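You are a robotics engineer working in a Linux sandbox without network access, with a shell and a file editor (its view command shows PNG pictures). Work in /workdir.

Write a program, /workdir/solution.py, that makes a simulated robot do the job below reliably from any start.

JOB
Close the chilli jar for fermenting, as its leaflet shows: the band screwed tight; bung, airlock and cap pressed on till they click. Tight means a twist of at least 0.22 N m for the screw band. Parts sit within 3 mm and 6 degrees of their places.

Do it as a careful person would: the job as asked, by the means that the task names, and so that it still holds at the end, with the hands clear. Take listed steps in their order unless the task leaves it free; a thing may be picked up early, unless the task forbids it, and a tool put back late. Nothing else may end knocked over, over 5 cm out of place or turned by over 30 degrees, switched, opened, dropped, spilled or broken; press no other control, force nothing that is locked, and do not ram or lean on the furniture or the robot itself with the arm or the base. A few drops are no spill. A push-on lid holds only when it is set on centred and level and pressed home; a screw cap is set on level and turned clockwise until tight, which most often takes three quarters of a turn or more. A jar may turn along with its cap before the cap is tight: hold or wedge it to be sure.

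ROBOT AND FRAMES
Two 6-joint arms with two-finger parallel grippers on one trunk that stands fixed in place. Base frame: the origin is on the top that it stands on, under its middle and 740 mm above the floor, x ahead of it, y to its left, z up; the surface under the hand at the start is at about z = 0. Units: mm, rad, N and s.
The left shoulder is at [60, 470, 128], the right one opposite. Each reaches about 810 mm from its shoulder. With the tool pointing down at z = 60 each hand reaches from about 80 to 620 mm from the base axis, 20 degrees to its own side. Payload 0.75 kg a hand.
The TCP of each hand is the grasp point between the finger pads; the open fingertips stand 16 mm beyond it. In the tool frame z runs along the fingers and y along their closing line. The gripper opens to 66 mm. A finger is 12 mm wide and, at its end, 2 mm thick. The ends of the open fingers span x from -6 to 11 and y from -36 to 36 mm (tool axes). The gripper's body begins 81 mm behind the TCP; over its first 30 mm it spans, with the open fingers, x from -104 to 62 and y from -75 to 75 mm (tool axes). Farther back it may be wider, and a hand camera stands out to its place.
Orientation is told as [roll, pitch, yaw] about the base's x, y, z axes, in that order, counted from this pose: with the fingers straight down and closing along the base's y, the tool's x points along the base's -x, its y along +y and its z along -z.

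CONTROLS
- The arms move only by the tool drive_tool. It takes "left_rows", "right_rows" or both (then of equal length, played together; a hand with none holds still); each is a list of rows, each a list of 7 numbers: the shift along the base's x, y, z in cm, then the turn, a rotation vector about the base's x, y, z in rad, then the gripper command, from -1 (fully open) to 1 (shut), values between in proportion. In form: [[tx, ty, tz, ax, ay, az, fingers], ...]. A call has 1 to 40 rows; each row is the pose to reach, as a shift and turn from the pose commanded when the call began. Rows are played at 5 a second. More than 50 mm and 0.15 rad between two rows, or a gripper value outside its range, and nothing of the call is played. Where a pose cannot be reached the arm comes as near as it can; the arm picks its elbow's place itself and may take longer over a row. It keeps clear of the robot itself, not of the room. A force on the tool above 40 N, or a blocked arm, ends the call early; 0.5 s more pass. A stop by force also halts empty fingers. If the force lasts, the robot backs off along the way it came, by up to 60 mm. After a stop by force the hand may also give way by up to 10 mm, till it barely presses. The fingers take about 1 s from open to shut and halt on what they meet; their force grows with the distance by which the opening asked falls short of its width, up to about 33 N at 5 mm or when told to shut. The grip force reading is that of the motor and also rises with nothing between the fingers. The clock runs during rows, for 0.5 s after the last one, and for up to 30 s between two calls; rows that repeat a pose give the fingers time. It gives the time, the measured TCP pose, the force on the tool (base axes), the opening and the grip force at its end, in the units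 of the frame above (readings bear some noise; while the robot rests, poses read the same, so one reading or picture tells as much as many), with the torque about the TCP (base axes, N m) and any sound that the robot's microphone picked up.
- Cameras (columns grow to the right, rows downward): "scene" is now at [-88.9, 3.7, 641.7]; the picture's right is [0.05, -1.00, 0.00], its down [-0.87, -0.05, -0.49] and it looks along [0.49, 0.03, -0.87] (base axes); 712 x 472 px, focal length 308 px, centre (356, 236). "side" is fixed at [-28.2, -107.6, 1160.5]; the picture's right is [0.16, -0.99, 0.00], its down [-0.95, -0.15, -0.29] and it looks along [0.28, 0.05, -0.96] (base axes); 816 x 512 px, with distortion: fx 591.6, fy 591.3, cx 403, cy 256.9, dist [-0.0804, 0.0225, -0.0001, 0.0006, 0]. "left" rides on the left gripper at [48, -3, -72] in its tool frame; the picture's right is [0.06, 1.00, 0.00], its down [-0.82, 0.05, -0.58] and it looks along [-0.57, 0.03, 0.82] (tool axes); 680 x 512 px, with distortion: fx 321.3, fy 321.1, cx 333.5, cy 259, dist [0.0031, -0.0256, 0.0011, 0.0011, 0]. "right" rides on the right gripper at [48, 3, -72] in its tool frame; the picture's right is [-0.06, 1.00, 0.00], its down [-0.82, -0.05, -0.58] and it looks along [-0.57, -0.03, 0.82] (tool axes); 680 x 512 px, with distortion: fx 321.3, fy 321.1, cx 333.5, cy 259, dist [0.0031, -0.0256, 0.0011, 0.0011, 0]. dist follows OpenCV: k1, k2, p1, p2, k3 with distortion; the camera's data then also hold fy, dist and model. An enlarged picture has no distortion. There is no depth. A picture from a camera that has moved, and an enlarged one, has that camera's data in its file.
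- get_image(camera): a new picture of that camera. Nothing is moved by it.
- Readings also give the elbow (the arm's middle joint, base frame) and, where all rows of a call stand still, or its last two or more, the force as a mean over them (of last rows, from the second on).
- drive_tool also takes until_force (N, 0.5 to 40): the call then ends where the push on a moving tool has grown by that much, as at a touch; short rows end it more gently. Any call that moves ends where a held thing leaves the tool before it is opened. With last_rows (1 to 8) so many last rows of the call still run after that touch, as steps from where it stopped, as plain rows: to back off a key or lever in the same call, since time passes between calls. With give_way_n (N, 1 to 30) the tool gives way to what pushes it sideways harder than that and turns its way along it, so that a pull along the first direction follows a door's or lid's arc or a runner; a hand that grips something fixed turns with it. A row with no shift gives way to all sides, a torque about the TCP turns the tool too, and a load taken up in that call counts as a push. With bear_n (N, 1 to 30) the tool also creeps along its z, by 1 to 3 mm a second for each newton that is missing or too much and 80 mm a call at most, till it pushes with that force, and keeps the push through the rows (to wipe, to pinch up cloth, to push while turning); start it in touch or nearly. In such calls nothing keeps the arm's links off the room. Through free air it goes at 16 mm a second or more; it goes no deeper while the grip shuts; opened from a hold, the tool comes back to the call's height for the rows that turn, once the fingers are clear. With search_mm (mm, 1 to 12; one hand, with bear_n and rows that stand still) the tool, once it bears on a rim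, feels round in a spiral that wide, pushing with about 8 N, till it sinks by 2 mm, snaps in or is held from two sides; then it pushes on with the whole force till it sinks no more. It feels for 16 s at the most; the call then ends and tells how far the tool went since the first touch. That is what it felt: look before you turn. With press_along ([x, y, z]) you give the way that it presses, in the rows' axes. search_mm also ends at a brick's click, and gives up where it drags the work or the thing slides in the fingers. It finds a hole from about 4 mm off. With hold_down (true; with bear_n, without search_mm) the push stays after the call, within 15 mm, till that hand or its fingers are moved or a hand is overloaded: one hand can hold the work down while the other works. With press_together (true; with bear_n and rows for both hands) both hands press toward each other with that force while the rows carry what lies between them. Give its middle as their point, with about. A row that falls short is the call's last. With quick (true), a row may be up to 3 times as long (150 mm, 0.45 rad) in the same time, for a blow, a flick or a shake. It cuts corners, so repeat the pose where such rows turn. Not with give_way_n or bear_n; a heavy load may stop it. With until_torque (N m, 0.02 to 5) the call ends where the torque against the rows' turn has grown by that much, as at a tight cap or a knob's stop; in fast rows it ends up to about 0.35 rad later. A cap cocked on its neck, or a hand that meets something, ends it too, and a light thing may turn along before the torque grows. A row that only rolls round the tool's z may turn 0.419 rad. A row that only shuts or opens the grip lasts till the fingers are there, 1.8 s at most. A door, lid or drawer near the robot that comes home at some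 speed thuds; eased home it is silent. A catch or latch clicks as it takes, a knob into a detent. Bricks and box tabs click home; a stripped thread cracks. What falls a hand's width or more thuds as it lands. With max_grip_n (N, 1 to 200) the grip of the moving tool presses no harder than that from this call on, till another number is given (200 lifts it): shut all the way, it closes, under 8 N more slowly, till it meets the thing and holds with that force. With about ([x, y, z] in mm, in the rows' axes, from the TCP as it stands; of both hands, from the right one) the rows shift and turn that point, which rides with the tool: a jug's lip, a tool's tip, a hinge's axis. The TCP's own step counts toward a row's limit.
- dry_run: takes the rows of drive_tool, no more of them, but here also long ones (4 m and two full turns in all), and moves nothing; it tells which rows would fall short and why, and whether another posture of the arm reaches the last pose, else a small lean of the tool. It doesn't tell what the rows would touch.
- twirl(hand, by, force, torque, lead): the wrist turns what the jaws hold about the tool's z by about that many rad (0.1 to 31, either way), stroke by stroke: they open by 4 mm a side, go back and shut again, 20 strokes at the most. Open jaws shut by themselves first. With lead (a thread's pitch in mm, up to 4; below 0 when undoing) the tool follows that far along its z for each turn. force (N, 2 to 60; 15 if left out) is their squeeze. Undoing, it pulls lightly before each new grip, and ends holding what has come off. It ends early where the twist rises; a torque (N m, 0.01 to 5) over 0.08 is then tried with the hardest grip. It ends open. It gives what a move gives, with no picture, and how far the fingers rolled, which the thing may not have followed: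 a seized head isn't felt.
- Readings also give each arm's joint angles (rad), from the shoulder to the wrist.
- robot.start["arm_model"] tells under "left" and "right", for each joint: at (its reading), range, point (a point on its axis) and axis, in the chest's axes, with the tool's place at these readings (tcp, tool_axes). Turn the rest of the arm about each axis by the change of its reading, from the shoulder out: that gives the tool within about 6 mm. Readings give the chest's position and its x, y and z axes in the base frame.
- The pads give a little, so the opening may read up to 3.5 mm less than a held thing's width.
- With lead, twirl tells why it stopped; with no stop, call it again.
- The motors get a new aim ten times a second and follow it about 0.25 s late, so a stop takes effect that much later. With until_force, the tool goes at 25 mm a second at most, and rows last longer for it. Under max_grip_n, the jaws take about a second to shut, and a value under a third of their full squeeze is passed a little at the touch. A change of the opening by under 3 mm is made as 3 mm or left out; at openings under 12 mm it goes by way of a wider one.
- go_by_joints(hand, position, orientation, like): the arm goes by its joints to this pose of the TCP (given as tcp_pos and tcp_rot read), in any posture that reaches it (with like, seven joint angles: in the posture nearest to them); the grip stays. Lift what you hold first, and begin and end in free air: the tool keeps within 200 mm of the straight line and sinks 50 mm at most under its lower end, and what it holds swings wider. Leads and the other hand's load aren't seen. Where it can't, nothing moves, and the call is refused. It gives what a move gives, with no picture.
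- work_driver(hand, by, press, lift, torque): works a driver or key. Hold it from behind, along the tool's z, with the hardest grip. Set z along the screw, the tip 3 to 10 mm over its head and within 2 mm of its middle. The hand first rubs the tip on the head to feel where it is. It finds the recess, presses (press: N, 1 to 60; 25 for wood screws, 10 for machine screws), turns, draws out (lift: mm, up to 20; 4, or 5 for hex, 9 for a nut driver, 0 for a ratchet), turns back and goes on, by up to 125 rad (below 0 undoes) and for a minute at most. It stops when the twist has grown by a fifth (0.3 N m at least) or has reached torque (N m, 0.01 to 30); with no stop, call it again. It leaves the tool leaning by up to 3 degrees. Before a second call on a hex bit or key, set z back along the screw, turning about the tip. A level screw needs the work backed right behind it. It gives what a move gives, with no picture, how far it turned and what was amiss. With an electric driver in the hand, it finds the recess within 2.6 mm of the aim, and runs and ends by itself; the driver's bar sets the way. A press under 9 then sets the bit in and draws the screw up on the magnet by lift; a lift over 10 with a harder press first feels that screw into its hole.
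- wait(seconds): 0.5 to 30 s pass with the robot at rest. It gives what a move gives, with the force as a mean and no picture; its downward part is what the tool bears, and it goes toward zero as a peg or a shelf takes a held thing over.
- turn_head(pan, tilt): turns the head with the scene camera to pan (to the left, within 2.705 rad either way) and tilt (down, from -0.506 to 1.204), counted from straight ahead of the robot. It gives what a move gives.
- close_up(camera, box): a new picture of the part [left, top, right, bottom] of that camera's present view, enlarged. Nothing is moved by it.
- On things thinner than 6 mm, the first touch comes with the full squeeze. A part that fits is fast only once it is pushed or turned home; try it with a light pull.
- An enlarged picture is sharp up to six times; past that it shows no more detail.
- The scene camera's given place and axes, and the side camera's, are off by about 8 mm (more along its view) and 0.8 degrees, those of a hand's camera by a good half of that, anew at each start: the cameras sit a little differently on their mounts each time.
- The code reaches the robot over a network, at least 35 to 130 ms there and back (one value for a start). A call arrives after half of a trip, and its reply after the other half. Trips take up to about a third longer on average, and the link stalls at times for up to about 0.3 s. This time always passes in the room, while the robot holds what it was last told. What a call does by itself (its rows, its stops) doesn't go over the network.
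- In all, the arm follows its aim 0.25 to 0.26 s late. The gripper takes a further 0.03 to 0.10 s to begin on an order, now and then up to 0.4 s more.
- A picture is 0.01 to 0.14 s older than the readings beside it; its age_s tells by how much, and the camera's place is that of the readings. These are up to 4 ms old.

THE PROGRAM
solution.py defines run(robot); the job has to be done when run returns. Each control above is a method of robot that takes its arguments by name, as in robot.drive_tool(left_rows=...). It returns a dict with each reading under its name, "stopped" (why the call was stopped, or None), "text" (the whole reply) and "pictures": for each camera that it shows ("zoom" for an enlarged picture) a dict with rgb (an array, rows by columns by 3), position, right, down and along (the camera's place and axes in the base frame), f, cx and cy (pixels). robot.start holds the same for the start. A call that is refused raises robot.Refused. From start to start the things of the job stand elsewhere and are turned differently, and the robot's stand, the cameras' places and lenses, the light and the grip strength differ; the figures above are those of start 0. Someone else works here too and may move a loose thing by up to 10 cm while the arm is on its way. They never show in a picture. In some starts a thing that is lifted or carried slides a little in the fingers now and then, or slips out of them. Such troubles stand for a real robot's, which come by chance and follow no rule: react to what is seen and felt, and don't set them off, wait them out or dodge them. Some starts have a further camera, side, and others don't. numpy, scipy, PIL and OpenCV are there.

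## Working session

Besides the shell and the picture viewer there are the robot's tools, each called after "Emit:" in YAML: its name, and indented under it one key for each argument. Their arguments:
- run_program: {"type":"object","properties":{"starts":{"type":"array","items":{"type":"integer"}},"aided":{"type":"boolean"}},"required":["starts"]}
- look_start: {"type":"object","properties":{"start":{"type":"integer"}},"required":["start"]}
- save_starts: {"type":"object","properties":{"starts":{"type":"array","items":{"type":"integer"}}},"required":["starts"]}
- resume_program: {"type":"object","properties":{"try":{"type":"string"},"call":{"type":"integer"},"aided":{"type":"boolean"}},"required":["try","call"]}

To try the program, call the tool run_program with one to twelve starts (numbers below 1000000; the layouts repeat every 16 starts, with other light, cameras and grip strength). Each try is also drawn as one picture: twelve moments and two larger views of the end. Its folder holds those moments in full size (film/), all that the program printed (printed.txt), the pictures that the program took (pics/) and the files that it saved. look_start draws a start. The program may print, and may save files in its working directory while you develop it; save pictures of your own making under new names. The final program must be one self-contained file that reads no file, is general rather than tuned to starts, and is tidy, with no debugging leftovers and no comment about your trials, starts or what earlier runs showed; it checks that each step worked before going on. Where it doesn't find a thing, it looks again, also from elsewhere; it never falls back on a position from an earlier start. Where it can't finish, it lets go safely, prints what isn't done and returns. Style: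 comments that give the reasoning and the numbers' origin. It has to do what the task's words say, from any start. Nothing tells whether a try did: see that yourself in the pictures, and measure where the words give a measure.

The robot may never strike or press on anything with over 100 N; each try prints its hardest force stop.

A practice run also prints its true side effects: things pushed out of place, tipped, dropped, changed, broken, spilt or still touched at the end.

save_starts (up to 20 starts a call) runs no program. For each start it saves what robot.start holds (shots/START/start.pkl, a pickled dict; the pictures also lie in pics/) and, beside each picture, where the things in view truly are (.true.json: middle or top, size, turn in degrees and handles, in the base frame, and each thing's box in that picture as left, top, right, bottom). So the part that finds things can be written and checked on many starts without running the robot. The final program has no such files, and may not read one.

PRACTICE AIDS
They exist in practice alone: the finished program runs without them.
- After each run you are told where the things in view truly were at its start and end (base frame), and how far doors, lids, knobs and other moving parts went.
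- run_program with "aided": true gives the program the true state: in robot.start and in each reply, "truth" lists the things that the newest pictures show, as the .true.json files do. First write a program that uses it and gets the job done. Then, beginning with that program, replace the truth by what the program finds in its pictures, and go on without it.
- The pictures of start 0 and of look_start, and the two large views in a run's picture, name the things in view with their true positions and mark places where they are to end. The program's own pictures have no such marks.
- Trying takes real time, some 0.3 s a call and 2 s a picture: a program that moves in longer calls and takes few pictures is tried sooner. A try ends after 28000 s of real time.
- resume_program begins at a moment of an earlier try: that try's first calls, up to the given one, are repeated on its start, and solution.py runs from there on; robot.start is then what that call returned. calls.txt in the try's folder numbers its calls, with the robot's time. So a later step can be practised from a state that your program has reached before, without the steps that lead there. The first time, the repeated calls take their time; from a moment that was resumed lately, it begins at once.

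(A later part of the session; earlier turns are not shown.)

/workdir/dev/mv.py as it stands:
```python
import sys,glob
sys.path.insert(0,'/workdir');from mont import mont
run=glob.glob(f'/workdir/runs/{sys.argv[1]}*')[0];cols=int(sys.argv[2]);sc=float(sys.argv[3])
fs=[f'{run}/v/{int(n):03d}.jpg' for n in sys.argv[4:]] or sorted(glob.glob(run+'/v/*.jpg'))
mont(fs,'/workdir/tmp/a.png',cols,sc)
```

```bash
cd /workdir; cat src/e_arm.py
```

```text
# ---------------------------------------------------------------- moving one arm

def tool_reading(reply, side):
    axes = Rotation.from_euler('xyz', reply[side + '_tcp_rot']).as_matrix() @ DOWNWARD
    return pose(axes, np.array(reply[side + '_tcp_pos']))


Grasp = namedtuple('Grasp', 'cost arm hold width tool')  # hold: the part's pose in the tool frame


class Arm:
    """Moves the true tool along true paths, through joints that stick."""

    # A joint follows its aim only once the aim leads by this much (found by stepping to and fro).
    STICTION = np.array([4.5, 8.5, 7.5, 2.0, 2.5, 4.0]) / 1000
    DROOP = np.array([0, 14, 11, 0, 0, 0]) / 1000  # and gravity holds it this far past its aim
    STIFFNESS = np.array([43, 265, 227, 10, 37, 10.4])  # N m per rad between a joint and its aim
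    WIDEST = 66.0

    def __init__(self, robot, side, survey):
        self.robot, self.side, self.survey, self.chain = robot, side, survey, survey.chains[side]
        self.lead = np.zeros(6)  # how far each joint's aim is ahead of it, within its stiction
        self.strain = np.zeros(6)  # and how much farther, while the tool pushes on something
        self.q = self.chain.solve(tool_reading(robot.start, side))
        self.grip, self.gripped = -1.0, 0.0  # the gripper's command, and its opening when it last took hold
        self.held, self.hold = None, None  # the thing in the fingers, and its pose in the tool frame
        self.span = 0.0  # its width there, unsqueezed
        self.clicks = 0  # push fits heard to take, less those heard to come loose again
        self.fumbles, self.mishaps = 0, []  # mishaps in this hold, and the joint angles of all so far
        self.note(robot.start)

    @property
    def tool(self):
        return self.survey.tool(self.side, self.q)

    @property
    def grasp(self):
        return Grasp(0, self, self.hold, self.span, self.tool)

    @property
    def load(self):
        """The held thing as balls in the tool frame."""
        return np.c_[self.held.corners(self.hold), np.full(16, 2.0)] if self.held else np.zeros((0, 4))

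    @property
    def empty(self):
        """Fingers that have lost their thing close; on a soft one they only creep by a little."""
        return self.width < 0.5 * self.gripped

    def note_joints(self, q):
        self.lead = np.clip(self.lead - (q - self.q), -self.STICTION, self.STICTION)
        self.q = q

    def note(self, reply):
        self.note_joints(self.chain.solve(tool_reading(reply, self.side)))
        self.width = reply[self.side + '_grip_width']
        self.force = np.array(reply.get(self.side + '_mean force', reply[self.side + '_wrist_force']))
        self.torque = np.array(reply[self.side + '_torque'])
        heard = str(reply.get('heard'))
        self.clicks += heard.count('click') + heard.count('snap') - heard.count('pop')

    def drive(self, rows, **options):
        """rows: shifts in mm and rotation vectors."""
        rows = [[*map(float, row[:3] / 10), *map(float, row[3:]), float(self.grip)] for row in np.array(rows, float)]
        try:
            reply = self.robot.drive_tool(**{self.side + '_rows': rows}, **options)
        except self.robot.Refused as refusal:
            reply = {**self.robot.wait(seconds=0.5), 'stopped': str(refusal)}
        self.note(reply)
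        return reply

    def play(self, path, push=None, **options):
        """Run through these joint angles, one a row, with each aim leading its joint's motion.

        With push (a force), the aims are set off as far as the joints will give under that force,
        so that the tool presses that way and no other.
        """
        start, lead, aims = self.q, self.lead, []
        origin = self.chain.tool(start + lead + self.strain - self.DROOP)
        strain = np.zeros(6) if push is None else self.levers() @ push / self.STIFFNESS
        for k, (q, step) in enumerate(zip(path, np.diff([start, *path], axis=0) + (strain - self.strain) / len(path))):
            lead = lead + (np.sign(step) * self.STICTION - lead) * np.minimum(np.abs(step) / 0.0008, 1) ** 2
            aims.append(q + lead + self.strain + (strain - self.strain) * (k + 1) / len(path) - self.DROOP)
        aim, aims = aims[-1], self.chain.tool(aims + aims[-1:])
        self.lead = lead + path[-1] - start  # note() takes off what the joints really did
        reply = self.drive(np.c_[aims[:, :3, 3] - origin[:3, 3], rotvec(aims[:, :3, :3] @ origin[:3, :3].T)], **options)
        # A joint that has come along is at the edge of its stiction, whatever the sums say.
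        dragged = (np.abs(self.q - start) > 0.004) & (np.abs(lead) > 0.99 * self.STICTION)
        self.lead = np.where(dragged, lead, self.lead)
        self.strain = np.zeros(6) if push is None or reply['stopped'] else aim + self.DROOP - self.q - self.lead
        return reply

    def levers(self):
        """How far the TCP moves for each joint, in metres per rad."""
        return (self.chain.tool(self.q + 1e-4 * np.eye(6)) - self.chain.tool(self.q))[:, :3, 3] * 10

    def spaced(self, corners, pace):
        """Joint angles along a polyline, at most pace mm and 0.1 rad of the tool's motion apart."""
        fine = np.vstack([np.linspace(a, b, 30) for a, b in zip(corners, corners[1:])])
        T = self.chain.tool(fine)
        turns = norm(rotvec(T[1:, :3, :3] @ np.swapaxes(T[:-1, :3, :3], 1, 2)), axis=1)
        rows = np.r_[0, np.cumsum(np.maximum(norm(np.diff(T[:, :3, 3], axis=0), axis=1) / pace, turns / 0.1) + 1e-9)]
        n = int(rows[-1]) + 1
        # The first and last rows are half as long, for a soft start and stop.
        marks = np.r_[(np.arange(n) + 0.5) * rows[-1] / n, rows[-1]]
        return np.stack([np.interp(marks, rows, joint) for joint in fine.T], 1)

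    def travel(self, corners):
        """Go through free air. A call lands some 4 % of its length off, so a long way ends with a short call."""
        path = self.spaced([self.q, *corners], 35)
        ends = [*range(20, len(path) - 4, 20), *([len(path) - 3] if len(path) > 6 else [])]
        for piece in np.split(path, ends):
            self.demand(self.play(self.spaced([self.q, piece[0]], 25)[:-1].tolist() + piece.tolist()))

    def glide(self, T, pace=15.0, **options):
        """One straight move of the true tool to the pose T."""
        here = self.tool
        shift, turn = T[:3, 3] - here[:3, 3], rotvec(T[:3, :3] @ here[:3, :3].T)
        n = int(max(norm(shift) / pace, norm(turn) / 0.08, 4 * ('push' in options or self.strain.any()))) + 1
        share = np.arange(1, n + 1)[:, None] / n
        poses = pose(rot(share * turn) @ here[:3, :3], here[:3, 3] + share * shift)
        return self.play(self.survey.joints(self.side, poses), **options)

    def miss(self, T):
        """How far the tool is from T: sideways and in height (mm), and turned (rad)."""
        off = T[:3, 3] - self.tool[:3, 3]
        return norm(off[:2]), abs(off[2]), norm(rotvec(T[:3, :3] @ self.tool[:3, :3].T))

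    def go(self, T, within=2.0, pace=15.0):
        for _ in range(5):
            self.demand(self.glide(T, pace))
            sideways, height, turn = self.miss(T)
            if sideways < within and height < within + 0.5 and turn < 0.01 + 0.005 * within:
                return
        if max(sideways, height) > within + 3:
            raise Trouble('the %s arm does not get to its pose' % self.side)

    def lower(self, T, push=0.0):
        """Sink to T from above, 4 mm at a time, so that a touch stays gentle; return the height that is left."""
        heights = [self.tool[2, 3] - T[2, 3]]
        while heights[-1] > 0.6 and (len(heights) < 3 or heights[-3] - heights[-1] > 1):
            self.demand(self.glide(shifted(T, Z * max(heights[-1] - 4, 0)), 5, push=-Z * push))
            heights.append(self.tool[2, 3] - T[2, 3])
        return heights[-1]

    def nestle(self, T, radius):
        """Circle twice about T under a light push, so that a part that rests on an edge slips in."""
        turns = np.linspace(0, 4 * np.pi, 19)[1:]
        around = spin(Z, turns)[..., 0] * radius * np.minimum(np.minimum(turns, turns[-1] - turns) / 2, 1)[:, None]
        height = max(self.tool[2, 3] - T[2, 3] - 2, 0)
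        self.demand(self.play(self.survey.joints(self.side, shifted(T, around + Z * height)), -Z * 2))

    def bear(self, T, push, drop=0.4):
        """Push down with this force; the tool keeps to T but for its height, which is the work's."""
        return self.glide(shifted(T, Z * (self.tool[2, 3] - T[2, 3] - drop)), 4, push=-Z * push)

    def relax(self):
        """Bring each aim back to its joint; a strained arm would spring aside when the fingers open."""
        if self.strain.any():
            origin, aim = self.chain.tool(np.array([self.q + self.lead + self.strain, self.q]) - self.DROOP)
            self.lead, self.strain = np.zeros(6), np.zeros(6)
            self.drive(np.outer([0.25, 0.5, 0.75, 1, 1], np.r_[(aim - origin)[:3, 3], rotvec(aim[:3, :3] @ origin[:3, :3].T)]))

    def demand(self, reply):
        if self.held and self.empty:
            raise Trouble('the %s has left the fingers' % self.held.name)
        if reply['stopped']:
            raise Trouble('the %s arm was stopped: %s' % (self.side, reply['stopped']))

    def open_to(self, width):
        self.grip = np.clip(1 - 2 * width / self.WIDEST, -1, 1)
        return self.drive(np.zeros((2, 6)))

    def squeeze(self, force):
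        self.grip = 1.0
        self.drive(np.zeros((4, 6)), max_grip_n=force)
        self.gripped = self.width

    def look(self, points=None):
        """A picture from this hand; an enlarged one if there are points to frame."""
        if points is None:
            picture = self.robot.get_image(camera=self.side)['pictures'][self.side]
        else:
            lens = self.robot.start['pictures'][self.side]
            local = apply(inv(self.survey.camera(self.side, self.q)), points)
            box = frame_box(lens, [lens['cx'], lens['cy']] + lens['f'] * local[:, :2] / np.maximum(local[:, 2:], 1))
            picture = self.robot.close_up(camera=self.side, box=box)['pictures']['zoom']
        self.note_joints(self.chain.solve(camera_pose(picture) @ inv(self.survey.mounts[self.side])))
        view = View(picture, self.side, self.q)
        view.pose = self.survey.camera(self.side, self.q)
        Fingers(self.width).cover(view, self.tool)
        return view


def frame_box(lens, pixels):
    """A box of the picture's own proportions around these pixels, enlarging five times at most."""
    size = np.array(lens['rgb'].shape[1::-1])
    low, high = np.clip(pixels.min(0), 0, size), np.clip(pixels.max(0), 0, size)
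    half = np.clip(((high - low) / size).max(), 0.2, 1) * size / 2
    middle = np.clip((low + high) / 2, half, size - half)
    return [int(v) for v in (*(middle - half), *(middle + half))]
```

```bash
cd /workdir; cat src/h_hands.py
```

```text
# ---------------------------------------------------------------- looking, picking and putting down

class Hands:
    """Both arms at the bench. One works at a time; the other waits above its own side."""

    def __init__(self, robot):
        self.robot, start = robot, robot.start
        sides = ('left', 'right')
        chains = {side: Chain(start['arm_model'][side], np.array(start['chest position'])) for side in sides}
        mounts = {side: inv(tool_reading(start, side)) @ camera_pose(start['pictures'][side]) for side in sides}
        self.survey = Survey(chains, mounts)
        self.arms = [Arm(robot, side, self.survey) for side in sides]
        self.bench = Bench(self.survey, self.arms)
        robot.turn_head(pan=0.15, tilt=1.1)  # the table between the arms fills the picture
        self.head = robot.get_image(camera='scene')['pictures']['scene']

    # ---- getting about

    def travel(self, arm, T):
        """Go by way of the air above the jar; before coming down near it, see that it is still in its place."""
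        jar = self.bench.jar
        *over, goal = self.bench.room().route(arm, self.survey.joints(arm.side, T))
        if jar.pose is not None and norm((T - jar.pose)[:2, 3]) < 280 and arm.chain.tool(over[-1])[2, 3] > T[2, 3] + 25:
            arm.travel(over)
            over, view = [], self.head_view(jar.corners(margin=60))
            if view.shows(jar.corners(), jar.shape).mean() > 0.7:
                self.measure(view, jar)
        arm.travel([*over, goal])

    def park(self, arm):
        T = pose(DOWNWARD, arm.chain.shoulder + [240, 0, 190])
        if norm(arm.tool[:3, 3] - T[:3, 3]) > 60:
            self.travel(arm, T)

    def use(self, arm):
        for other in self.arms:
            if other is not arm:
                self.park(other)

    def calibrate(self, arm):
        """Look at the parts from differently turned and leaned poses, then at the hand's own fingers."""
        self.use(arm)
        arm.open_to(66)
        spots = np.array([thing.middle for thing in self.bench.standing() if thing.mark is not None])
        near = spots[np.argsort(norm(spots - arm.chain.shoulder, axis=1))[:5]]
        aim = (near.mean(0) + spots[0]) / 2 * [1, 1, 0]  # the first is the jar, where precision counts most
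        out = unit((aim - arm.chain.shoulder) * [1, 1, 0])
        for yaw, lean in ((-1.5, 0.15), (0, -0.3), (0, 0.15), (1.5, 0.15)):
            R = rot(Z * (np.arctan2(out[1], out[0]) + yaw)) @ rot(Y * lean) @ DOWNWARD
            sightline = R @ unit([-0.35, 0, 1])
            poses = np.array([pose(R, aim + sightline * height / sightline[2] - R @ HAND_CAMERA - out * nearer)
                              for nearer in (0, 30, -30, 60, -60, 90, -90, 130, -130, 180, 240) for height in (250, 290, 330)])
            q = self.survey.joints(arm.side, poses)
            good = (arm.chain.spare(q) > 0.05) & (self.bench.room().clearance(arm, q, 66) > 40)
            if good.any():
                self.travel(arm, poses[good.argmax()])
                self.bench.sight(arm.look())
        arm.open_to(30)
        fingers = Fingers(arm.width)
        view = arm.look(apply(arm.tool, fingers.edges(None)[0] * [1.2, 1.2, 1] + Z * 4))
        view.blocked[:] = 0
        found = fit(view, fingers, slide(view, fingers, arm.tool, 5)[1], [2.5] * 3 + [0.02] * 3)
        if found.support > 0.4:
            self.survey.add_fingers(view, found)
            self.bench.adjust(view)
        return True

    def lookout(self, arm, spot, distances=(220, 280, 350, 450)):
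        """Cost and tool pose for a look at this spot from above, well clear of everything."""
        options = [(distance / 100 + 2 * abs(lean - 0.3), R, distance) for distance in distances for lean in (0.3, 0.55, 0, -0.3)
                   for R in SPINS[::2, :3, :3] @ rot(Y * lean) @ DOWNWARD]
        poses = np.array([pose(R, spot - R @ (HAND_CAMERA + unit([-0.6, 0, 0.8]) * distance)) for _, R, distance in options])
        q = self.survey.joints(arm.side, poses)
        room, eyes = self.bench.room(), apply(poses, HAND_CAMERA[None])
        sightlines = spot + (eyes - spot) * np.linspace(0.25, 1, 12)[:, None]
        good = (arm.chain.spare(q) > 0.05) & (room.clearance(arm, q, 66) > 35) & (poses[:, 2, 3] > room.overhead)
        cost = np.array([option[0] for option in options]) + 0.3 * np.abs(q - arm.q).sum(1)
        cost += 3 * (room.gap(sightlines, np.full(12, 10.0)) < 0)
        return np.where(good, cost, np.inf).min(), poses[np.where(good, cost, np.inf).argmin()]

    def look_down(self, spot):
        """Bring the handiest free arm's camera over this spot."""
        cost, T, arm = min(((*self.lookout(arm, spot), arm) for arm in self.arms if not arm.held), key=lambda each: each[0])
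        if cost < np.inf:
            self.use(arm)
            arm.open_to(66)
            self.travel(arm, T)
            return arm

    # ---- finding

    def head_view(self, points):
        """An enlarged picture of these points from the head, with the arms marked as blocked."""
        box = frame_box(self.head, View(self.head, 'scene', None).project(points))
        picture = self.robot.close_up(camera='scene', box=box)['pictures']['zoom']
        view = self.bench.furnish(View(picture, 'scene', camera_pose(picture)))
        for arm in self.arms:
            for centre, radius in zip(*arm_balls(arm, arm.q, arm.width, arm.load)):
                pixel = np.clip(view.project(centre), -9999, 9999).astype(int).tolist()
                cv2.circle(view.blocked, pixel, int(min((radius + 8) * view.scale(centre), 999)), 1, -1)
        return view

    def head_views(self, spots):
        """Pictures of 310 x 370 mm of the table around each spot, with the arms out of the way."""
        for arm in self.arms:
            self.park(arm)
        return [self.head_view(np.array(list(itertools.product((x - 155, x + 155), (y - 185, y + 185), [20]))))
                for x, y in spots]

    def find(self, thing):
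        """Search ever more widely for a thing whose place is not known, and look at it from near by."""
        def in_views(views, reach=np.inf):
            return self.bench.recognise(views, thing, reach) and self.inspect(thing)

        def from_hand(spot):
            arm = self.look_down(np.r_[spot, 0])
            return arm and in_views([arm.look()])

        last = [] if thing.former is None else [thing.former[:2]]
        if not (last and in_views(self.head_views(last), 150) or in_views(self.head_views(TILES))
                or thing.carried and self.find_on_jar(thing) or any(map(from_hand, last + TILES))):
            raise Trouble('the %s is nowhere to be seen' % thing.name)

    def find_on_jar(self, thing):
        """A part that has left the fingers may have come down on the jar."""
        jar = self.bench.jar
        arm = self.look_down(jar.pose[:3, 3] + Z * thing.part.rim)
        view = arm and arm.look(jar.corners(margin=35))
        return arm and self.bench.on_jar(view, thing, self.measure(view, jar), 0.4)

    def inspect(self, thing):
        """Make sure from near by that a doubtful find is the part, and of how it lies."""
        arm = not thing.sure and self.look_down(thing.middle)
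        if arm:
            spot, view = thing.middle, arm.look(thing.corners(margin=35))
            self.bench.sight(view)
            self.bench.forget(thing)
            if not self.bench.recognise([view], thing, 70):
                thing.mistaken.append(spot)
        return thing.pose is not None

    def measure(self, view, thing, slack=3.0):
        """The thing's pose in this view; if it is not where it was, it is noted as moved."""
        bench = self.bench
        found = bench.sight(view).get(thing) or bench.track(view, thing, slack)
        if not found or likeness(view, thing.shape, found.pose) < 0.12:
            bench.forget(thing)
            raise Trouble('the %s is not where it was' % thing.name)
        return bench.settled(thing, found)

    # ---- choosing hand and grasp

    def cheapest(self, arm, stations, width, room, handicap=0):
        """Cost and first pose of the best of several alternatives; stations are the tool poses that each passes."""
        q = self.survey.joints(arm.side, np.array(stations))
        spare = arm.chain.spare(q).min(0)
        cost = np.full(len(spare), np.inf)
        good = spare > 0.02
        if good.any():
            gap = room.clearance(arm, q[:, good], width).min(0)
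            cost[good] = np.where(gap > 2, 30 / np.maximum(gap, 1), np.inf) + 0.3 / (spare[good] + 0.1)
            cost[good] += 0.25 * np.abs(q[0, good, 5]) + 0.5 * np.abs(q[0, good, 3])
            # What has gone wrong once is tried another way.
            cost += handicap + 2 * sum(norm(q[0] - mishap, axis=1) < 0.5 for mishap in arm.mishaps)
        return cost.min(), stations[0][cost.argmin()]

    def grasps(self, thing, T):
        """The ways to take the thing at the pose T: for each arm and each lean of the tool to its axis, the best."""
        bench, part = self.bench, thing.part
        room = bench.room(thing, *([bench.jar, *bench.fitted()] if thing.perched else []))
        slope = np.degrees(angle(T[:3, 2], Z))
        level = T[2, 3] - thing.shape.depth(np.radians(slope))
        # The fingers close along a level line, or 15 degrees off it if the hand is in a tight spot.
        slant = np.abs((T @ SPINS)[:, 2, 1])
        starts, handicap = (T @ SPINS)[slant < 0.3], 15 * slant[slant < 0.3]
        for arm, lean in itertools.product(self.arms, range(-180, 180, 10)):
            R = rot(Y * np.radians(lean)) @ DOWNWARD
            if slope < 30 and abs(lean) <= part.lean:
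                width, tip = part.width, Z * (part.grip + 0.06 * abs(lean))
                tip = tip + Y * (thing.shape.radius - width / 2) * (thing.name == 'seal')
            elif part.waist and abs(abs(lean) - slope) < 55:
                width, tip = part.waist[1], Z * part.waist[0] + R[:, 2] * min(thing.shape.height / 5, 6)
                # The fingertip is 10 mm wide; leaning, its corner has to stay off the table.
                low = apply(T, tip[None])[0, 2] - level - 5 * np.sin(np.radians(abs(abs(lean) - slope)))
                tip = tip - R[:, 2] * max(1.5 - low, 0)
            else:
                continue
            # The band will turn with the wrist, so its axis is the tool's own.
            hold = inv(pose(R, tip - R @ (TIP * (Z if thing.name == 'band' else 1))))
            tools = starts @ inv(hold)
            stations = [tools, tools @ pose(origin=-Z * 70), shifted(tools, Z * 35)]
            cost, tool = self.cheapest(arm, stations, opening(width), room, handicap)
            if cost < np.inf:
                yield Grasp(cost + 0.06 * min(abs(lean), 45) + 0.01 * abs(lean), arm, hold, width, tool)

    def placing(self, grasp, goals, rise, room):
        """Cost and tool pose for setting a part, held so, at the best of these goals."""
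        tools = goals @ inv(grasp.hold)
        return self.cheapest(grasp.arm, [tools, shifted(tools, Z * rise)], min(grasp.width + 8, Arm.WIDEST), room)

    # ---- picking

    def approach(self, thing, grasp):
        """Come near in two steps, measuring the thing anew at each; return the tool pose that takes it."""
        arm, tool = grasp.arm, grasp.tool
        self.use(arm)
        arm.open_to(66)
        self.travel(arm, tool @ pose(origin=-Z * 70))
        for back in (30, 17):
            view = arm.look(thing.corners(margin=8) if back < 30 else None)
            T, planned = self.measure(view, thing, back / 2), tool @ grasp.hold
            other = self.bench.turned_over(view, thing, T) if back < 30 and not thing.perched else None
            if other is not None:
                self.bench.set_down(thing, *self.bench.grounded(view, thing, other))
                raise Trouble('the %s lies the other way round' % thing.name)
            if abs(T[2, 2]) < 0.87:
                tool = turned(tool, swing(unit(planned[:3, 2] * [1, 1, 0]), unit(T[:3, 2] * [1, 1, 0])), planned[:3, 3])
            tool = shifted(tool, T[:3, 3] - planned[:3, 3])
            if back < 30:
                arm.open_to(opening(grasp.width))
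            arm.go(tool @ pose(origin=-Z * back), back / 20)
        return tool

    def pick(self, thing, grasp):
        arm = grasp.arm
        tool = self.approach(thing, grasp)
        arm.go(tool @ pose(origin=-Z * 6), 1.5)
        arm.go(shifted(tool, Z * 1.5), 0.8)
        arm.lower(tool)
        arm.squeeze(thing.part.squeeze)
        if not 0.5 * grasp.width < arm.width < grasp.width + 4:
            raise Trouble('the fingers have not closed on the %s' % thing.name)
        arm.held, arm.hold, arm.span, arm.fumbles = thing, grasp.hold, grasp.width, 0
        thing.mark, thing.carried, thing.perched = None, True, False
        arm.go(shifted(arm.tool, Z * 35), 5)

    def see_hold(self, arm, view):
        """Measure how the part really sits between the fingers; it may have slid, or swung about their line."""
        def best_fit(guesses, reach):
            T = max((slide(view, shape, guess, reach) for guess in guesses), key=lambda each: each[0])[1]
            return fit(view, shape, T, [2] * 3 + [0.08] * 2)

        shape, held = arm.held.shape, arm.tool @ arm.hold
        self.bench.furnish(view)
        pivot = apply(arm.tool, TIP[None] - Z * 3)[0]
        # A slide along the line of sight changes only its size in the picture, so several depths are tried.
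        found = best_fit([shifted(held, unit(pivot - view.eye) * depth) for depth in range(-9, 10, 3)], 8)
        if found.support < 0.4:
            swung = max((best_fit([turned(held, arm.tool[:3, 1] * turn, pivot)], 15)
                         for turn in (0, -0.25, 0.25, -0.5, 0.5, -0.8, 0.8)), key=lambda other: other.support)
            # Against a busy background any pose finds edges, so it has to be clearly the better one.
            found = swung if swung.support > found.support + 0.15 else found
        if found.support > 0.25:
            arm.hold = inv(arm.tool) @ found.pose
            self.bench.furnish(view)
            if angle(found.pose[:3, 2], held[:3, 2]) > 0.2:
                raise Trouble('the %s has swung in the fingers' % arm.held.name)
        return found.support > 0.25

    def aligned(self, arm, tool, origin, axis=Z):
        """The tool pose near this one that puts the held part's origin and axis here."""
        T = tool @ arm.hold
        return shifted(turned(tool, swing(T[:3, 2], axis), T[:3, 3]), origin - T[:3, 3])

    def let_go(self, arm):
        """Open by 4 mm a side, or to 14 mm (below 12 the gripper goes by way of a wider opening), and draw back."""
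        arm.relax()
        arm.held = None
        arm.open_to(max(arm.span + 8, 14))
        arm.go(arm.tool @ pose(origin=-Z * 40), 5)

    def put_down(self, arm, tool, rest):
        """Set the held part on the table, in the pose rest."""
        thing = arm.held
        self.travel(arm, shifted(tool, Z * 35))
        self.see_hold(arm, arm.look(thing.corners(arm.tool @ arm.hold, 8)))
        tool = self.aligned(arm, tool, rest[:3, 3], rest[:3, 2])
        arm.go(shifted(tool, Z * 7), 1.5)
        arm.lower(tool)
        self.bench.set_down(thing, rest, 0, doubt=3)
        self.let_go(arm)

    def recover(self):
        """After a mishap: note what has been lost, and get the fingers clear of what they were at."""
        for arm in self.arms:
            if arm.held and arm.empty:
                arm.held.former = (arm.tool @ arm.hold)[:3, 3] * [1, 1, 0]
                self.bench.forget(arm.held)
                arm.held = None
            arm.fumbles += 1
            arm.mishaps.append(arm.q)
            arm.relax()
            if not arm.held and arm.grip == 1:
                arm.open_to(max(arm.width + 8, 14))
            if arm.tool[2, 3] < self.bench.room().overhead + 40:
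                arm.glide(shifted(arm.tool, Z * 40) if arm.held else arm.tool @ pose(origin=-Z * 40))


HAND_CAMERA = np.array([48.0, 0, -72])  # in the tool frame
TILES = list(itertools.product((150, 380), (115, 400, -170)))  # middles of overlapping pictures of the table


def opening(width):
    return min(width + 18, Arm.WIDEST)
```

```bash
cd /workdir; sed -n 1,159p src/b_shapes.py | grep -n -A32 "^SHAPES\|^# Half\|^FILLING" | head -70; for d in runs/04[17]_* runs/03[0-9]_*; do [ -f $d/log.txt ] && awk -v d=$(basename $d) '/^SETON/{on=($2=="band"); if(on)printf "\n%s: ",d} on&&/^LOWER|^NESTLE/{gsub(/\[|\]/," "); printf "%s %s; ",substr($1,1,1),$NF} on&&/^TROUBLE/{printf "%s ",$0} on&&/ n1[0-9] /{match($0,/p \[[^]]*\]/); split(substr($0,RSTART+3,RLENGTH-4),a,", "); printf "%s ",a[3]} on&&/^CHECK band/{printf "%s",substr($0,1,45); on=0}' $d/log.txt; done | cut -c1-220
```

```text
113:SHAPES = {
114-    'jar': Lathe('red', [(0, 3), (38, 3), (38, 80), (35.3, 85.4), (26, 91), (26, 104), (22.4, 104), (22.4, 105.7),
115-                         (21.6, 106.5), (20, 106.5), (20, 91), (0, 91), (0, 80), (33.2, 80), (34.7, 78.5), (34.7, 6),
116-                         (0, 6)], clear=True),
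117-    'weight': Lathe('white', [(0, 0), (16.5, 0), (18.5, 2), (18.5, 8), (16.5, 10), (7, 10), (7, 20.5), (5.5, 22), (0, 22)]),
118-    'seal': Lathe('orange', [(23.2, 0), (25.6, 0), (26.1, 0.5), (26.1, 3.5), (25.6, 4), (23.2, 4), (22.7, 3.5), (22.7, 0.5)]),
119-    'insert': Lathe('white', [(8, 0), (18.5, 0), (19.5, 1), (19.5, 5), (26, 5), (26, 8), (13, 8), (13, 16.2), (12.2, 17),
120-                              (8.8, 17), (8, 16.2)]),
121-    'band': Lathe('yellow', [(27.6, 0), (29.7, 0), (29.7, 18.7), (28.5, 20), (19.85, 20), (19.85, 17), (27.6, 17)]),
122-    'bung': Lathe('black', [(4.8, 0), (6.7, 0), (7.7, 1), (7.7, 8), (11.5, 8), (11.5, 17), (10.5, 18), (6, 18), (4.8, 16.8)]),
123-    'airlock': Lathe('white', [(0, 0), (3, 0), (4.5, 1.5), (4.5, 16), (15, 16), (16, 17), (16, 65.6), (15.6, 66), (13, 66),
124-                               (13, 20), (0, 20)]),
125-    'float': Lathe('blue', [(8, 0), (10, 0), (10, 35), (9, 36), (0, 36), (0, 33), (8, 33)]),
126-    'cap': Lathe('red', [(16.3, 0), (19.5, 0), (19.5, 11.8), (18.3, 13), (0, 13), (0, 10), (16.3, 10)]),
127-}
128:FILLING = Lathe('red', [(0, 6), (34, 6), (34, 78), (0, 78)])  # the part of the jar that cannot be seen through
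129-
130-
131-class Stack(Lathe):
132-    """The jar with the parts that are on it, as (shape, height) layers. They hide it, so all are fitted as one."""
133-
134-    def __init__(self, layers):
135-        super().__init__(FILLING.colour, SHAPES['jar'].section, clear=True)
136-        self.layers = [(SHAPES['jar'], 0), *layers]
137-        self.members = [FILLING, *(shape for shape, _ in self.layers)]
138-        self.top = max(height + shape.height for shape, height in self.layers)
139-
140-    def uncovered(self, points, eye, owner):
141-        """Which of these points of one layer no other layer hides."""
142-        return ~np.any([shape.hides(points - Z * height, eye - Z * height)
143-                        for shape, height in [(FILLING, 0), *self.layers] if shape is not owner], 0)
144-
145-    def patches(self, eye):
146-        """From the side the filling shows; from above the band hides it."""
147-        layers = [(FILLING, 0), *(layer for layer in self.layers if layer[0] is SHAPES['band'])]
148-        return [(shape.colour, (shape.inside + Z * height)[self.uncovered(shape.inside + Z * height, eye, shape)])
149-                for shape, height in layers]
150-
151-    def edges(self, eye):
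152-        seen = []
153-        for shape, height in self.layers:
154-            points, tangents = shape.edges(eye - Z * height)
155-            shown = self.uncovered(points + Z * height, eye, shape)
156-            seen.append((points[shown] + Z * height, tangents[shown]))
157-        return tuple(map(np.vstack, zip(*seen)))
158-
159-

041_start76: L 6.1; 120.0 119.1 118.2 117.2 116.5 167.5 CHECK band [-0.02  0.01  1.57] 0.722255006724
041_start77: L 14.6; 133.4 N 11.1; L 5.5; 170.9 CHECK band [-0.    0.01  3.48] 0.427676910121
041_start78: 177.5 L 5.1; 120.5 119.8 119.1 118.3 116.9 CHECK band [-0.02  0.02  0.82] 0.140402013287
041_start79: L 12.; 129.6 N 11.3; L 10.9; 129.1 N 10.8; L 10.3; TROUBLE the band has met the rim 
041_start79: L 12.; 128.9 N 11.5; L 11.; 128.4 N 11.; L 11.; TROUBLE the band has met the rim 
041_start79: L 9.5; 127.8 N 9.6; L 9.4; 127.9 N 9.6; L 9.3; 127.0 125.7 124.3 124.6 125.2 173.5 CHECK band [-0.02  0.03  6.87] 0.447302966017
041_start80: L 11.4; 129.7 N 11.4; L 11.4; 129.6 N 11.3; L 11.4; TROUBLE the band has met the rim 
041_start80: L 14.2; 129.6 N 14.2; L 14.1; 129.7 N 14.2; L 14.1; TROUBLE the band has met the rim 
041_start80: L 13.9; 129.7 N 14.1; L 13.9; 129.4 N 13.8; L 13.6; TROUBLE the band has met the rim 165.3 L 0.5; L -0.5; 
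041_start80: 179.3 L 12.4; 128.9 N 12.4; L 12.3; 128.8 N 12.4; L 12.2; TROUBLE the band has met the rim 
041_start80: L 9.8; 129.2 N 9.8; L 9.7; 129.1 N 9.7; L 9.8; 127.4 124.5 122.0 120.9 120.4 167.9 CHECK band [0.   0.03 1.24] 0.133004958193177
041_start81: L 5.7; 121.3 120.4 119.6 118.7 118.3 169.6 CHECK band [-0.    0.01  1.79] 0.460691169031
041_start83: 176.4 L 12.4; 118.6 N 7.2; L 6.; 116.6 115.3 114.7 113.9 113.4 CHECK band [-0.01  0.05  1.91] 0.621272774499
041_start85: 176.9 L 7.3; 122.4 N 7.3; L 7.2; 122.4 N 7.3; L 7.2; 169.6 CHECK band [0.02 0.07 6.43] 0.470447136838443
041_start87: L 5.; 124.1 123.4 121.7 119.6 119.3 167.9 CHECK band [-0.    0.01  1.15] 0.284080562207
041_start88: 186.2 L 5.; 120.5 119.7 118.9 118.4 117.7 164.2 CHECK band [-0.03  0.    1.49] 0.148351505344
041_start89: 179.1 L 5.1; 121.3 120.5 119.8 119.0 118.4 165.6 CHECK band [ 0.01 -0.01  1.48] 0.257709661253
041_start90: 177.1 L 9.2; 126.5 N 9.2; L 8.7; 126.2 N 8.9; L 8.7; 119.6 119.1 119.5 119.9 118.3 164.8 CHECK band [0.02 0.01 0.37] 0.445104324371518
047_start100: L 11.2; 126.4 126.2 126.0 126.3 126.1 172.5 TROUBLE the jar is not where it was 313.9 207.8 205.6 296.2 208.9 226.1 TROUBLE the jar is not where it was 208.9 206.3 297.6 209.7 226.3 TROUBLE the jar is not w
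047_start101: 178.6 L 5.2; CHECK band [0.01 0.   4.69] 0.230600793274540
047_start103: L 6.9; 121.8 121.2 119.7 118.1 118.0 CHECK band [-0.02 -0.02  3.95] 0.324316253019
047_start104: 185.6 L 4.9; 117.6 116.9 116.3 115.4 114.6 167.2 CHECK band [ 0.   -0.03  1.12] 0.319155441498
047_start92: L 5.; 121.2 120.4 119.5 118.9 118.0 167.7 CHECK band [-0.01  0.    1.23] 0.780471592689
047_start93: L 5.2; 171.6 CHECK band [ 0.   -0.03  2.74] 0.576402755658
047_start94: 177.3 L 5.2; 120.9 120.6 119.6 119.2 117.8 166.1 CHECK band [0.01 0.   1.32] 0.443018431875511
047_start95: L 11.5; 124.7 123.1 122.2 121.3 120.6 170.1 CHECK band [-0.01  0.03  3.01] 0.134431590923
047_start96: L 5.7; 121.5 120.8 119.8 119.4 118.7 167.9 CHECK band [-0.01  0.01  2.12] 0.103097906798
047_start97: L 6.9; 122.4 121.7 121.1 120.3 119.5 169.5 CHECK band [0.01 0.04 2.9 ] 0.242964228178058
047_start98: L 6.2; 124.4 123.9 124.0 124.0 123.9 170.6 CHECK band [0.04 0.07 5.4 ] 0.212005350702524
047_start99: L 11.3; 119.2 117.8 117.0 116.4 115.2 161.0 CHECK band [0.01 0.03 0.4 ] 0.597439043610646
030_start48: 179.0 L 5.2; 120.7 119.7 119.0 118.4 117.4 164.9 CHECK band [-0.06  0.1   0.9 ] 0.215315632674
030_start49: L 5.2; 120.5 119.8 118.9 118.4 117.5 164.4 CHECK band [-0.01  0.14  1.13] 0.349766093910
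030_start50: L 5.3; 121.0 120.3 119.5 119.0 118.1 164.8 CHECK band [-0.05  0.13  1.11] 0.236746932895
030_start51: 174.0 L 13.4; TROUBLE the band has met the rim 
030_start51: L 4.3; 114.2 114.3 113.8 113.0 111.6 162.7 CHECK band [-0.02  0.18 -0.11] 0.559914702977
033_start56: 186.1 L 6.5; 118.9 118.1 117.1 116.4 115.8 168.7 CHECK band [-0.01 -0.03  2.76] 0.340781649391
033_start61: 174.8 L 11.4; 129.1 N 10.6; L 9.4; 125.2 N 6.7; L 6.2; 125.2 123.9 121.8 120.3 120.2 171.0 CHECK band [0.02 0.04 2.49] 0.278864766148919
033_start62: 176.1 L 4.6; 120.4 120.1 119.3 118.7 118.1 168.7 CHECK band [-0.03  0.05  1.16] 0.047462565822
033_start63: L 7.1; 121.6 N 7.2; L 7.; 120.7 119.9 119.0 118.5 117.5 166.7 CHECK band [-0.01  0.04  3.08] 0.466719789775
033_start69: 177.6 L 5.1; 167.9 CHECK band [-0.03  0.03  4.51] 0.340978952506
034_start52: L 5.2; 117.5 117.0 116.3 115.6 114.5 166.5 CHECK band [-0.    0.04  1.17] 0.464960823345
034_start54: 183.2 L 5.4; 123.2 122.6 121.7 121.2 120.3 168.9 CHECK band [-0.02  0.08  1.78] 0.176630776836
034_start57: 179.2 L 6.7; 121.4 120.8 120.0 119.3 118.5 CHECK band [-0.02  0.03  2.78] 0.273498765567
034_start71: L 5.5; 118.4 117.6 115.8 114.0 113.6 CHECK band [-0.02 -0.02  1.87] 0.247056506607
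034_start74: 177.7 L 9.7; 123.0 N 7.3; L 6.8; 120.5 120.8 120.9 121.5 120.3 168.3 CHECK band [-0.01  0.01  3.95] 0.481796506481
036_start60: L 6.4; 120.7 119.9 119.3 118.4 117.7 171.6 CHECK band [-0.02  0.03  2.51] 0.732002609037
036_start64: L 12.3; 126.2 N 10.9; L 6.4; 121.0 120.1 119.3 118.5 117.8 167.2 CHECK band [-0.01  0.05  2.48] 0.307935033384
036_start65: L 6.; 124.0 122.9 122.0 121.2 120.7 171.4 CHECK band [-0.03  0.03  2.27] 0.346727398130
036_start66: L 6.7; 121.9 120.9 120.0 119.3 118.4 170.8 CHECK band [-0.    0.02  2.56] 0.132710467140
036_start67: 174.2 L 6.4; 119.0 118.2 117.7 117.0 116.0 165.5 CHECK band [0.01 0.03 2.36] 0.607168059112590
036_start75: 189.4 L 5.6; 122.3 121.2 120.4 119.8 118.6 167.8 CHECK band [-0.01  0.    1.48] 0.607331421787
```

```bash
cd /workdir; python3 dev/mv.py 047_start100 3 0.62 203 222 224 248 276 283; ls runs/047_start100/v | head -50 | tr '\n' ' '
```

```text
004.jpg 004.pkl 005.jpg 005.pkl 006.jpg 006.pkl 007.jpg 007.pkl 008.jpg 008.pkl 009.jpg 009.pkl 014.jpg 014.pkl 017.jpg 017.pkl 019.jpg 019.pkl 022.jpg 022.pkl 024.jpg 024.pkl 030.jpg 030.pkl 033.jpg 033.pkl 035.jpg 035.pkl 038.jpg 038.pkl 040.jpg 040.pkl 047.jpg 047.pkl 050.jpg 050.pkl 052.jpg 052.pkl 055.jpg 055.pkl 066.jpg 066.pkl 069.jpg 069.pkl 083.jpg 083.pkl 086.jpg 086.pkl 111.jpg 111.pkl 
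```

View /workdir/tmp/a.png

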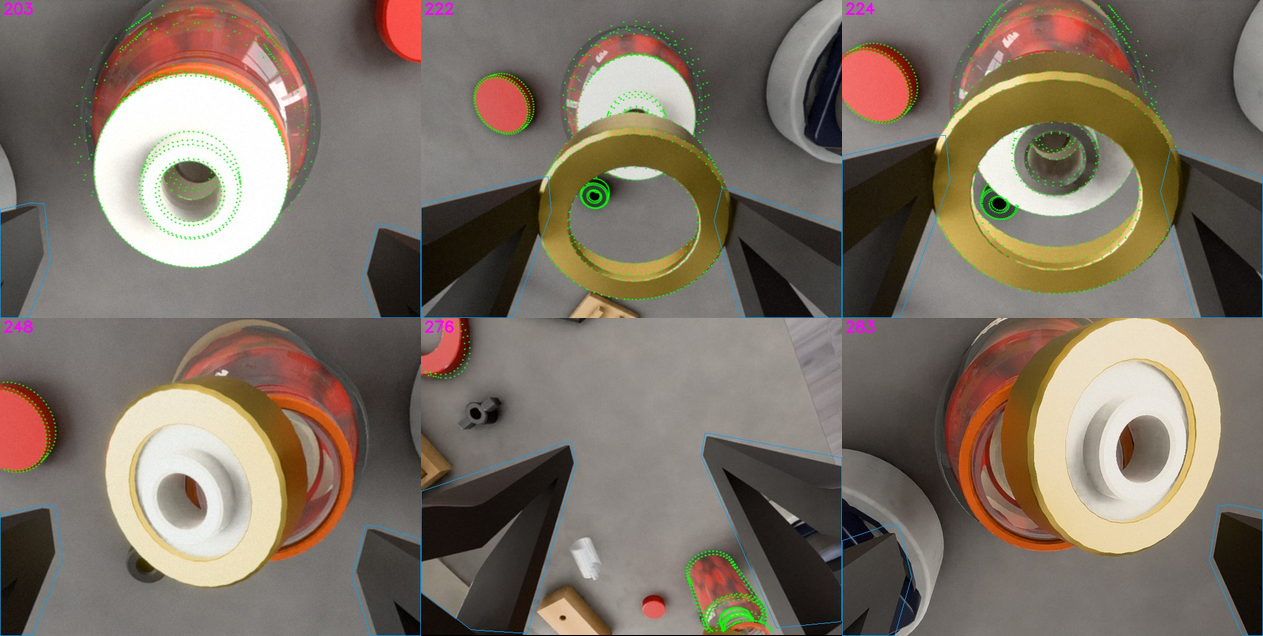

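```bash
cd /workdir; cat dev/xp.py | head -60; cat src/d_survey.py
```

```text
class XP:
    def __init__(s,robot):
        s.job,_=restore(robot,RESUME);s.b=s.job.bench;s.cap=s.b.things['cap']
        s.arm,s.tool=s.job.tips_on(s.cap);s.see()
    def see(s):
        s.tool=s.job.check_seat(s.cap,s.arm,s.job.tips_on(s.cap)[1])
    def lift(s,h,back=True):
        arm,g=s.arm,shifted(s.tool,-Z*9)
        arm.open_to(56);arm.go(shifted(g,Z*15),1);arm.lower(g);arm.squeeze(20);g0=arm.tool
        for k in np.arange(3,h+1,3):
            arm.glide(shifted(g0,Z*k),5,push=Z*0);log('X up',k,(arm.tool-g0)[:3,3],arm.force)
        s.job.head_view(s.b.jar.corners(shifted(s.b.jar.pose,Z*50),margin=30));log('X pic',SPY[0].n)
        if back:
            arm.lower(g0);log('X back',(arm.tool-g0)[:3,3]);arm.relax();arm.open_to(56);arm.go(shifted(s.tool,Z*12),5)
    def land(s,w=24):
        s.arm.open_to(w);s.arm.go(shifted(s.tool,Z*6),1);s.arm.lower(shifted(s.tool,-Z*2),2)
    def press(s):
        arm=s.arm;c=arm.clicks;t=arm.tool
        for f in range(8,33,4):
            if arm.clicks<=c and arm.force[2]<34:arm.bear(t,f);log('X press',f,(arm.tool-s.tool)[:3,3])
        return arm.clicks>c
    def drag(s,way,force,ds):
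        arm=s.arm;t=arm.tool;c=arm.clicks;arm.bear(t,force)
        for d in ds:
            if arm.clicks==c:arm.bear(shifted(t,way*d),force);log('X drag',force,d,(arm.tool-t)[:3,3],arm.force)
        return arm.clicks<c
    def off(s):s.arm.relax();s.arm.go(shifted(s.arm.tool,Z*12),5)
# ---------------------------------------------------------------- self-calibration

class Survey:
    """Where the hands and cameras truly are, worked out from everything that they have seen.

    The readings are some mm and degrees off, but smoothly and repeatably so. Each upright part
    is a landmark of known height, and all sightings of all landmarks are adjusted together.
    """

    # Doubt before any sighting. A camera's mount: shift, then turn, as the robot's data give them.
    HAND_MOUNT, HEAD_MOUNT = [2.5, 2.5, 4.5] + [0.008] * 3, [7, 7, 12] + [0.014] * 3
    ARM = [0.03] * 6 + [0.03, 0.04, 0.06, 0.06] + [2] * 3 + [1.5] * 2

    def __init__(self, chains, mounts):
        self.chains, self.mounts = chains, mounts
        self.doubt = {'scene': self.HEAD_MOUNT, **{side: self.HAND_MOUNT + self.ARM for side in chains}}
        self.flaws = {camera: np.zeros(len(doubt)) for camera, doubt in self.doubt.items()}
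        self.sightings = {camera: [] for camera in self.doubt}
        self.fingers = {side: [] for side in chains}
        self.marks, self.priors = [], []
        self.ends = np.cumsum([0] + [len(doubt) for doubt in self.doubt.values()])
        self.adjust(1)

    def tool(self, side, q):
        return self.chains[side].tool(q, self.flaws[side][6:])

    def joints(self, side, T):
        """The joint readings at which the tool truly has the pose T."""
        chain = self.chains[side]
        q = chain.solve(T)
        for _ in range(4):
            q = chain.solve(T @ inv(self.tool(side, q)) @ chain.tool(q))
        return q

    def camera(self, camera, stance, flaws=None):
        flaws = self.flaws[camera] if flaws is None else flaws
        if camera != 'scene':
            stance = self.chains[camera].tool(stance, flaws[6:]) @ self.mounts[camera]
        return stance @ pose(rot(flaws[3:6]), flaws[:3])

    def new_mark(self, origin, doubt):
        """A landmark within this doubt of the origin in x and y, and within 0.3 mm of its level."""
        self.marks.append(np.array(origin, float))
        self.priors.append([origin, [doubt, doubt, 0.3]])
        self.adjust(1)
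        return len(self.marks) - 1

    def add(self, view, mark, found, radius):
        """Note a sighting; its doubt is widened by what the shapes and the arm's model leave out."""
        seen = inv(view.pose) @ found.pose
        sight = seen[:3, 3] @ seen[:3, :3]
        doubt = inv(found.sureness) + np.diag([0.2 ** 2 + (0.001 * norm(sight)) ** 2] * 3 + [0.008 ** 2] * 2)
        doubt[:3, :3] += np.outer(sight, sight) * (0.004 + 0.25 * norm(sight) / view.f / radius) ** 2
        self.sightings[view.camera].append((view.stance, mark, seen, inv(np.linalg.cholesky(doubt))))

    def add_fingers(self, view, found):
        doubt = inv(found.sureness) + np.diag([0.25 ** 2] * 3 + [0.008 ** 2] * 3)
        self.fingers[view.camera].append((inv(view.pose) @ found.pose, inv(np.linalg.cholesky(doubt))))

    def misfits(self, camera, flaws, marks):
        """Each sighting's misfit in units of its doubt, padded to six numbers."""
        rows = []
        if self.sightings[camera]:
            stance, mark, seen, whiten = map(np.array, zip(*self.sightings[camera]))
            T = self.camera(camera, stance, flaws) @ seen
            off = np.einsum('nij,ni->nj', T[:, :3, :3], marks[mark] - T[:, :3, 3])
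            off = np.c_[off, -T[:, 2, 1], T[:, 2, 0]]
            rows.append(np.c_[np.einsum('nij,nj->ni', whiten, off), np.zeros(len(off))])
        for seen, whiten in self.fingers.get(camera, []):
            off = inv(self.mounts[camera] @ pose(rot(flaws[3:6]), flaws[:3]) @ seen)
            rows.append([whiten @ np.r_[off[:3, 3], rotvec(off[:3, :3])]])
        return np.vstack(rows) if rows else np.zeros((0, 6))

    def adjust(self, rounds=3):
        """Gauss-Newton steps; a sighting that disagrees with the rest loses its weight."""
        ends, priors = self.ends, np.reshape(self.priors, (-1, 2, 3))
        stiffness = np.concatenate([*self.doubt.values(), priors[:, 1].ravel()]) ** -2.0
        for _ in range(rounds):
            marks = np.array(self.marks).reshape(-1, 3)
            off = np.concatenate([*self.flaws.values(), (marks - priors[:, 0]).ravel()])
            normal, push = np.diag(stiffness), -stiffness * off
            for first, (camera, flaws) in zip(ends, self.flaws.items()):
                misfit = self.misfits(camera, flaws, marks)
                if not len(misfit):
                    continue
                slopes = np.zeros(misfit.shape + off.shape)
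                for k, step in enumerate(np.eye(len(flaws)) * 1e-5):
                    slopes[..., first + k] = (self.misfits(camera, flaws + step, marks) - misfit) / 1e-5
                mark = np.array([sighting[1] for sighting in self.sightings[camera]], int)
                for k, step in enumerate((X, Y, Z)):
                    change = self.misfits(camera, flaws, marks + step) - misfit
                    slopes[np.arange(len(mark)), :, ends[-1] + 3 * mark + k] = change[:len(mark)]
                weight = 1 / np.sqrt(1 + (misfit ** 2).sum(1) / 12)
                slopes = (slopes * weight[:, None, None]).reshape(-1, len(off))
                normal += slopes.T @ slopes
                push -= slopes.T @ (misfit * weight[:, None]).ravel()
            step = np.linalg.solve(normal, push)
            for first, flaws in zip(ends, self.flaws.values()):
                flaws += step[first:first + len(flaws)]
            self.marks = list(marks + step[ends[-1]:].reshape(-1, 3))
        self.covariance = inv(normal)

    def scatter(self, view, point, mark=None):
        """The standard deviation, in mm, of where this point (or landmark) will show in the view."""
        flaws, first = self.flaws[view.camera], self.ends[list(self.flaws).index(view.camera)]
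        slopes = np.zeros((3, len(self.covariance)))
        local = inv(view.pose) @ np.r_[point, 1]
        base = self.camera(view.camera, view.stance) @ local
        for k, step in enumerate(np.eye(len(flaws)) * 1e-5):
            slopes[:, first + k] = (self.camera(view.camera, view.stance, flaws + step) @ local - base)[:3] / 1e-5
        if mark is not None:
            slopes[:, self.ends[-1] + 3 * mark:][:, :3] = -np.eye(3)
        return np.sqrt(np.linalg.eigvalsh(slopes @ self.covariance @ slopes.T)[-1])
```

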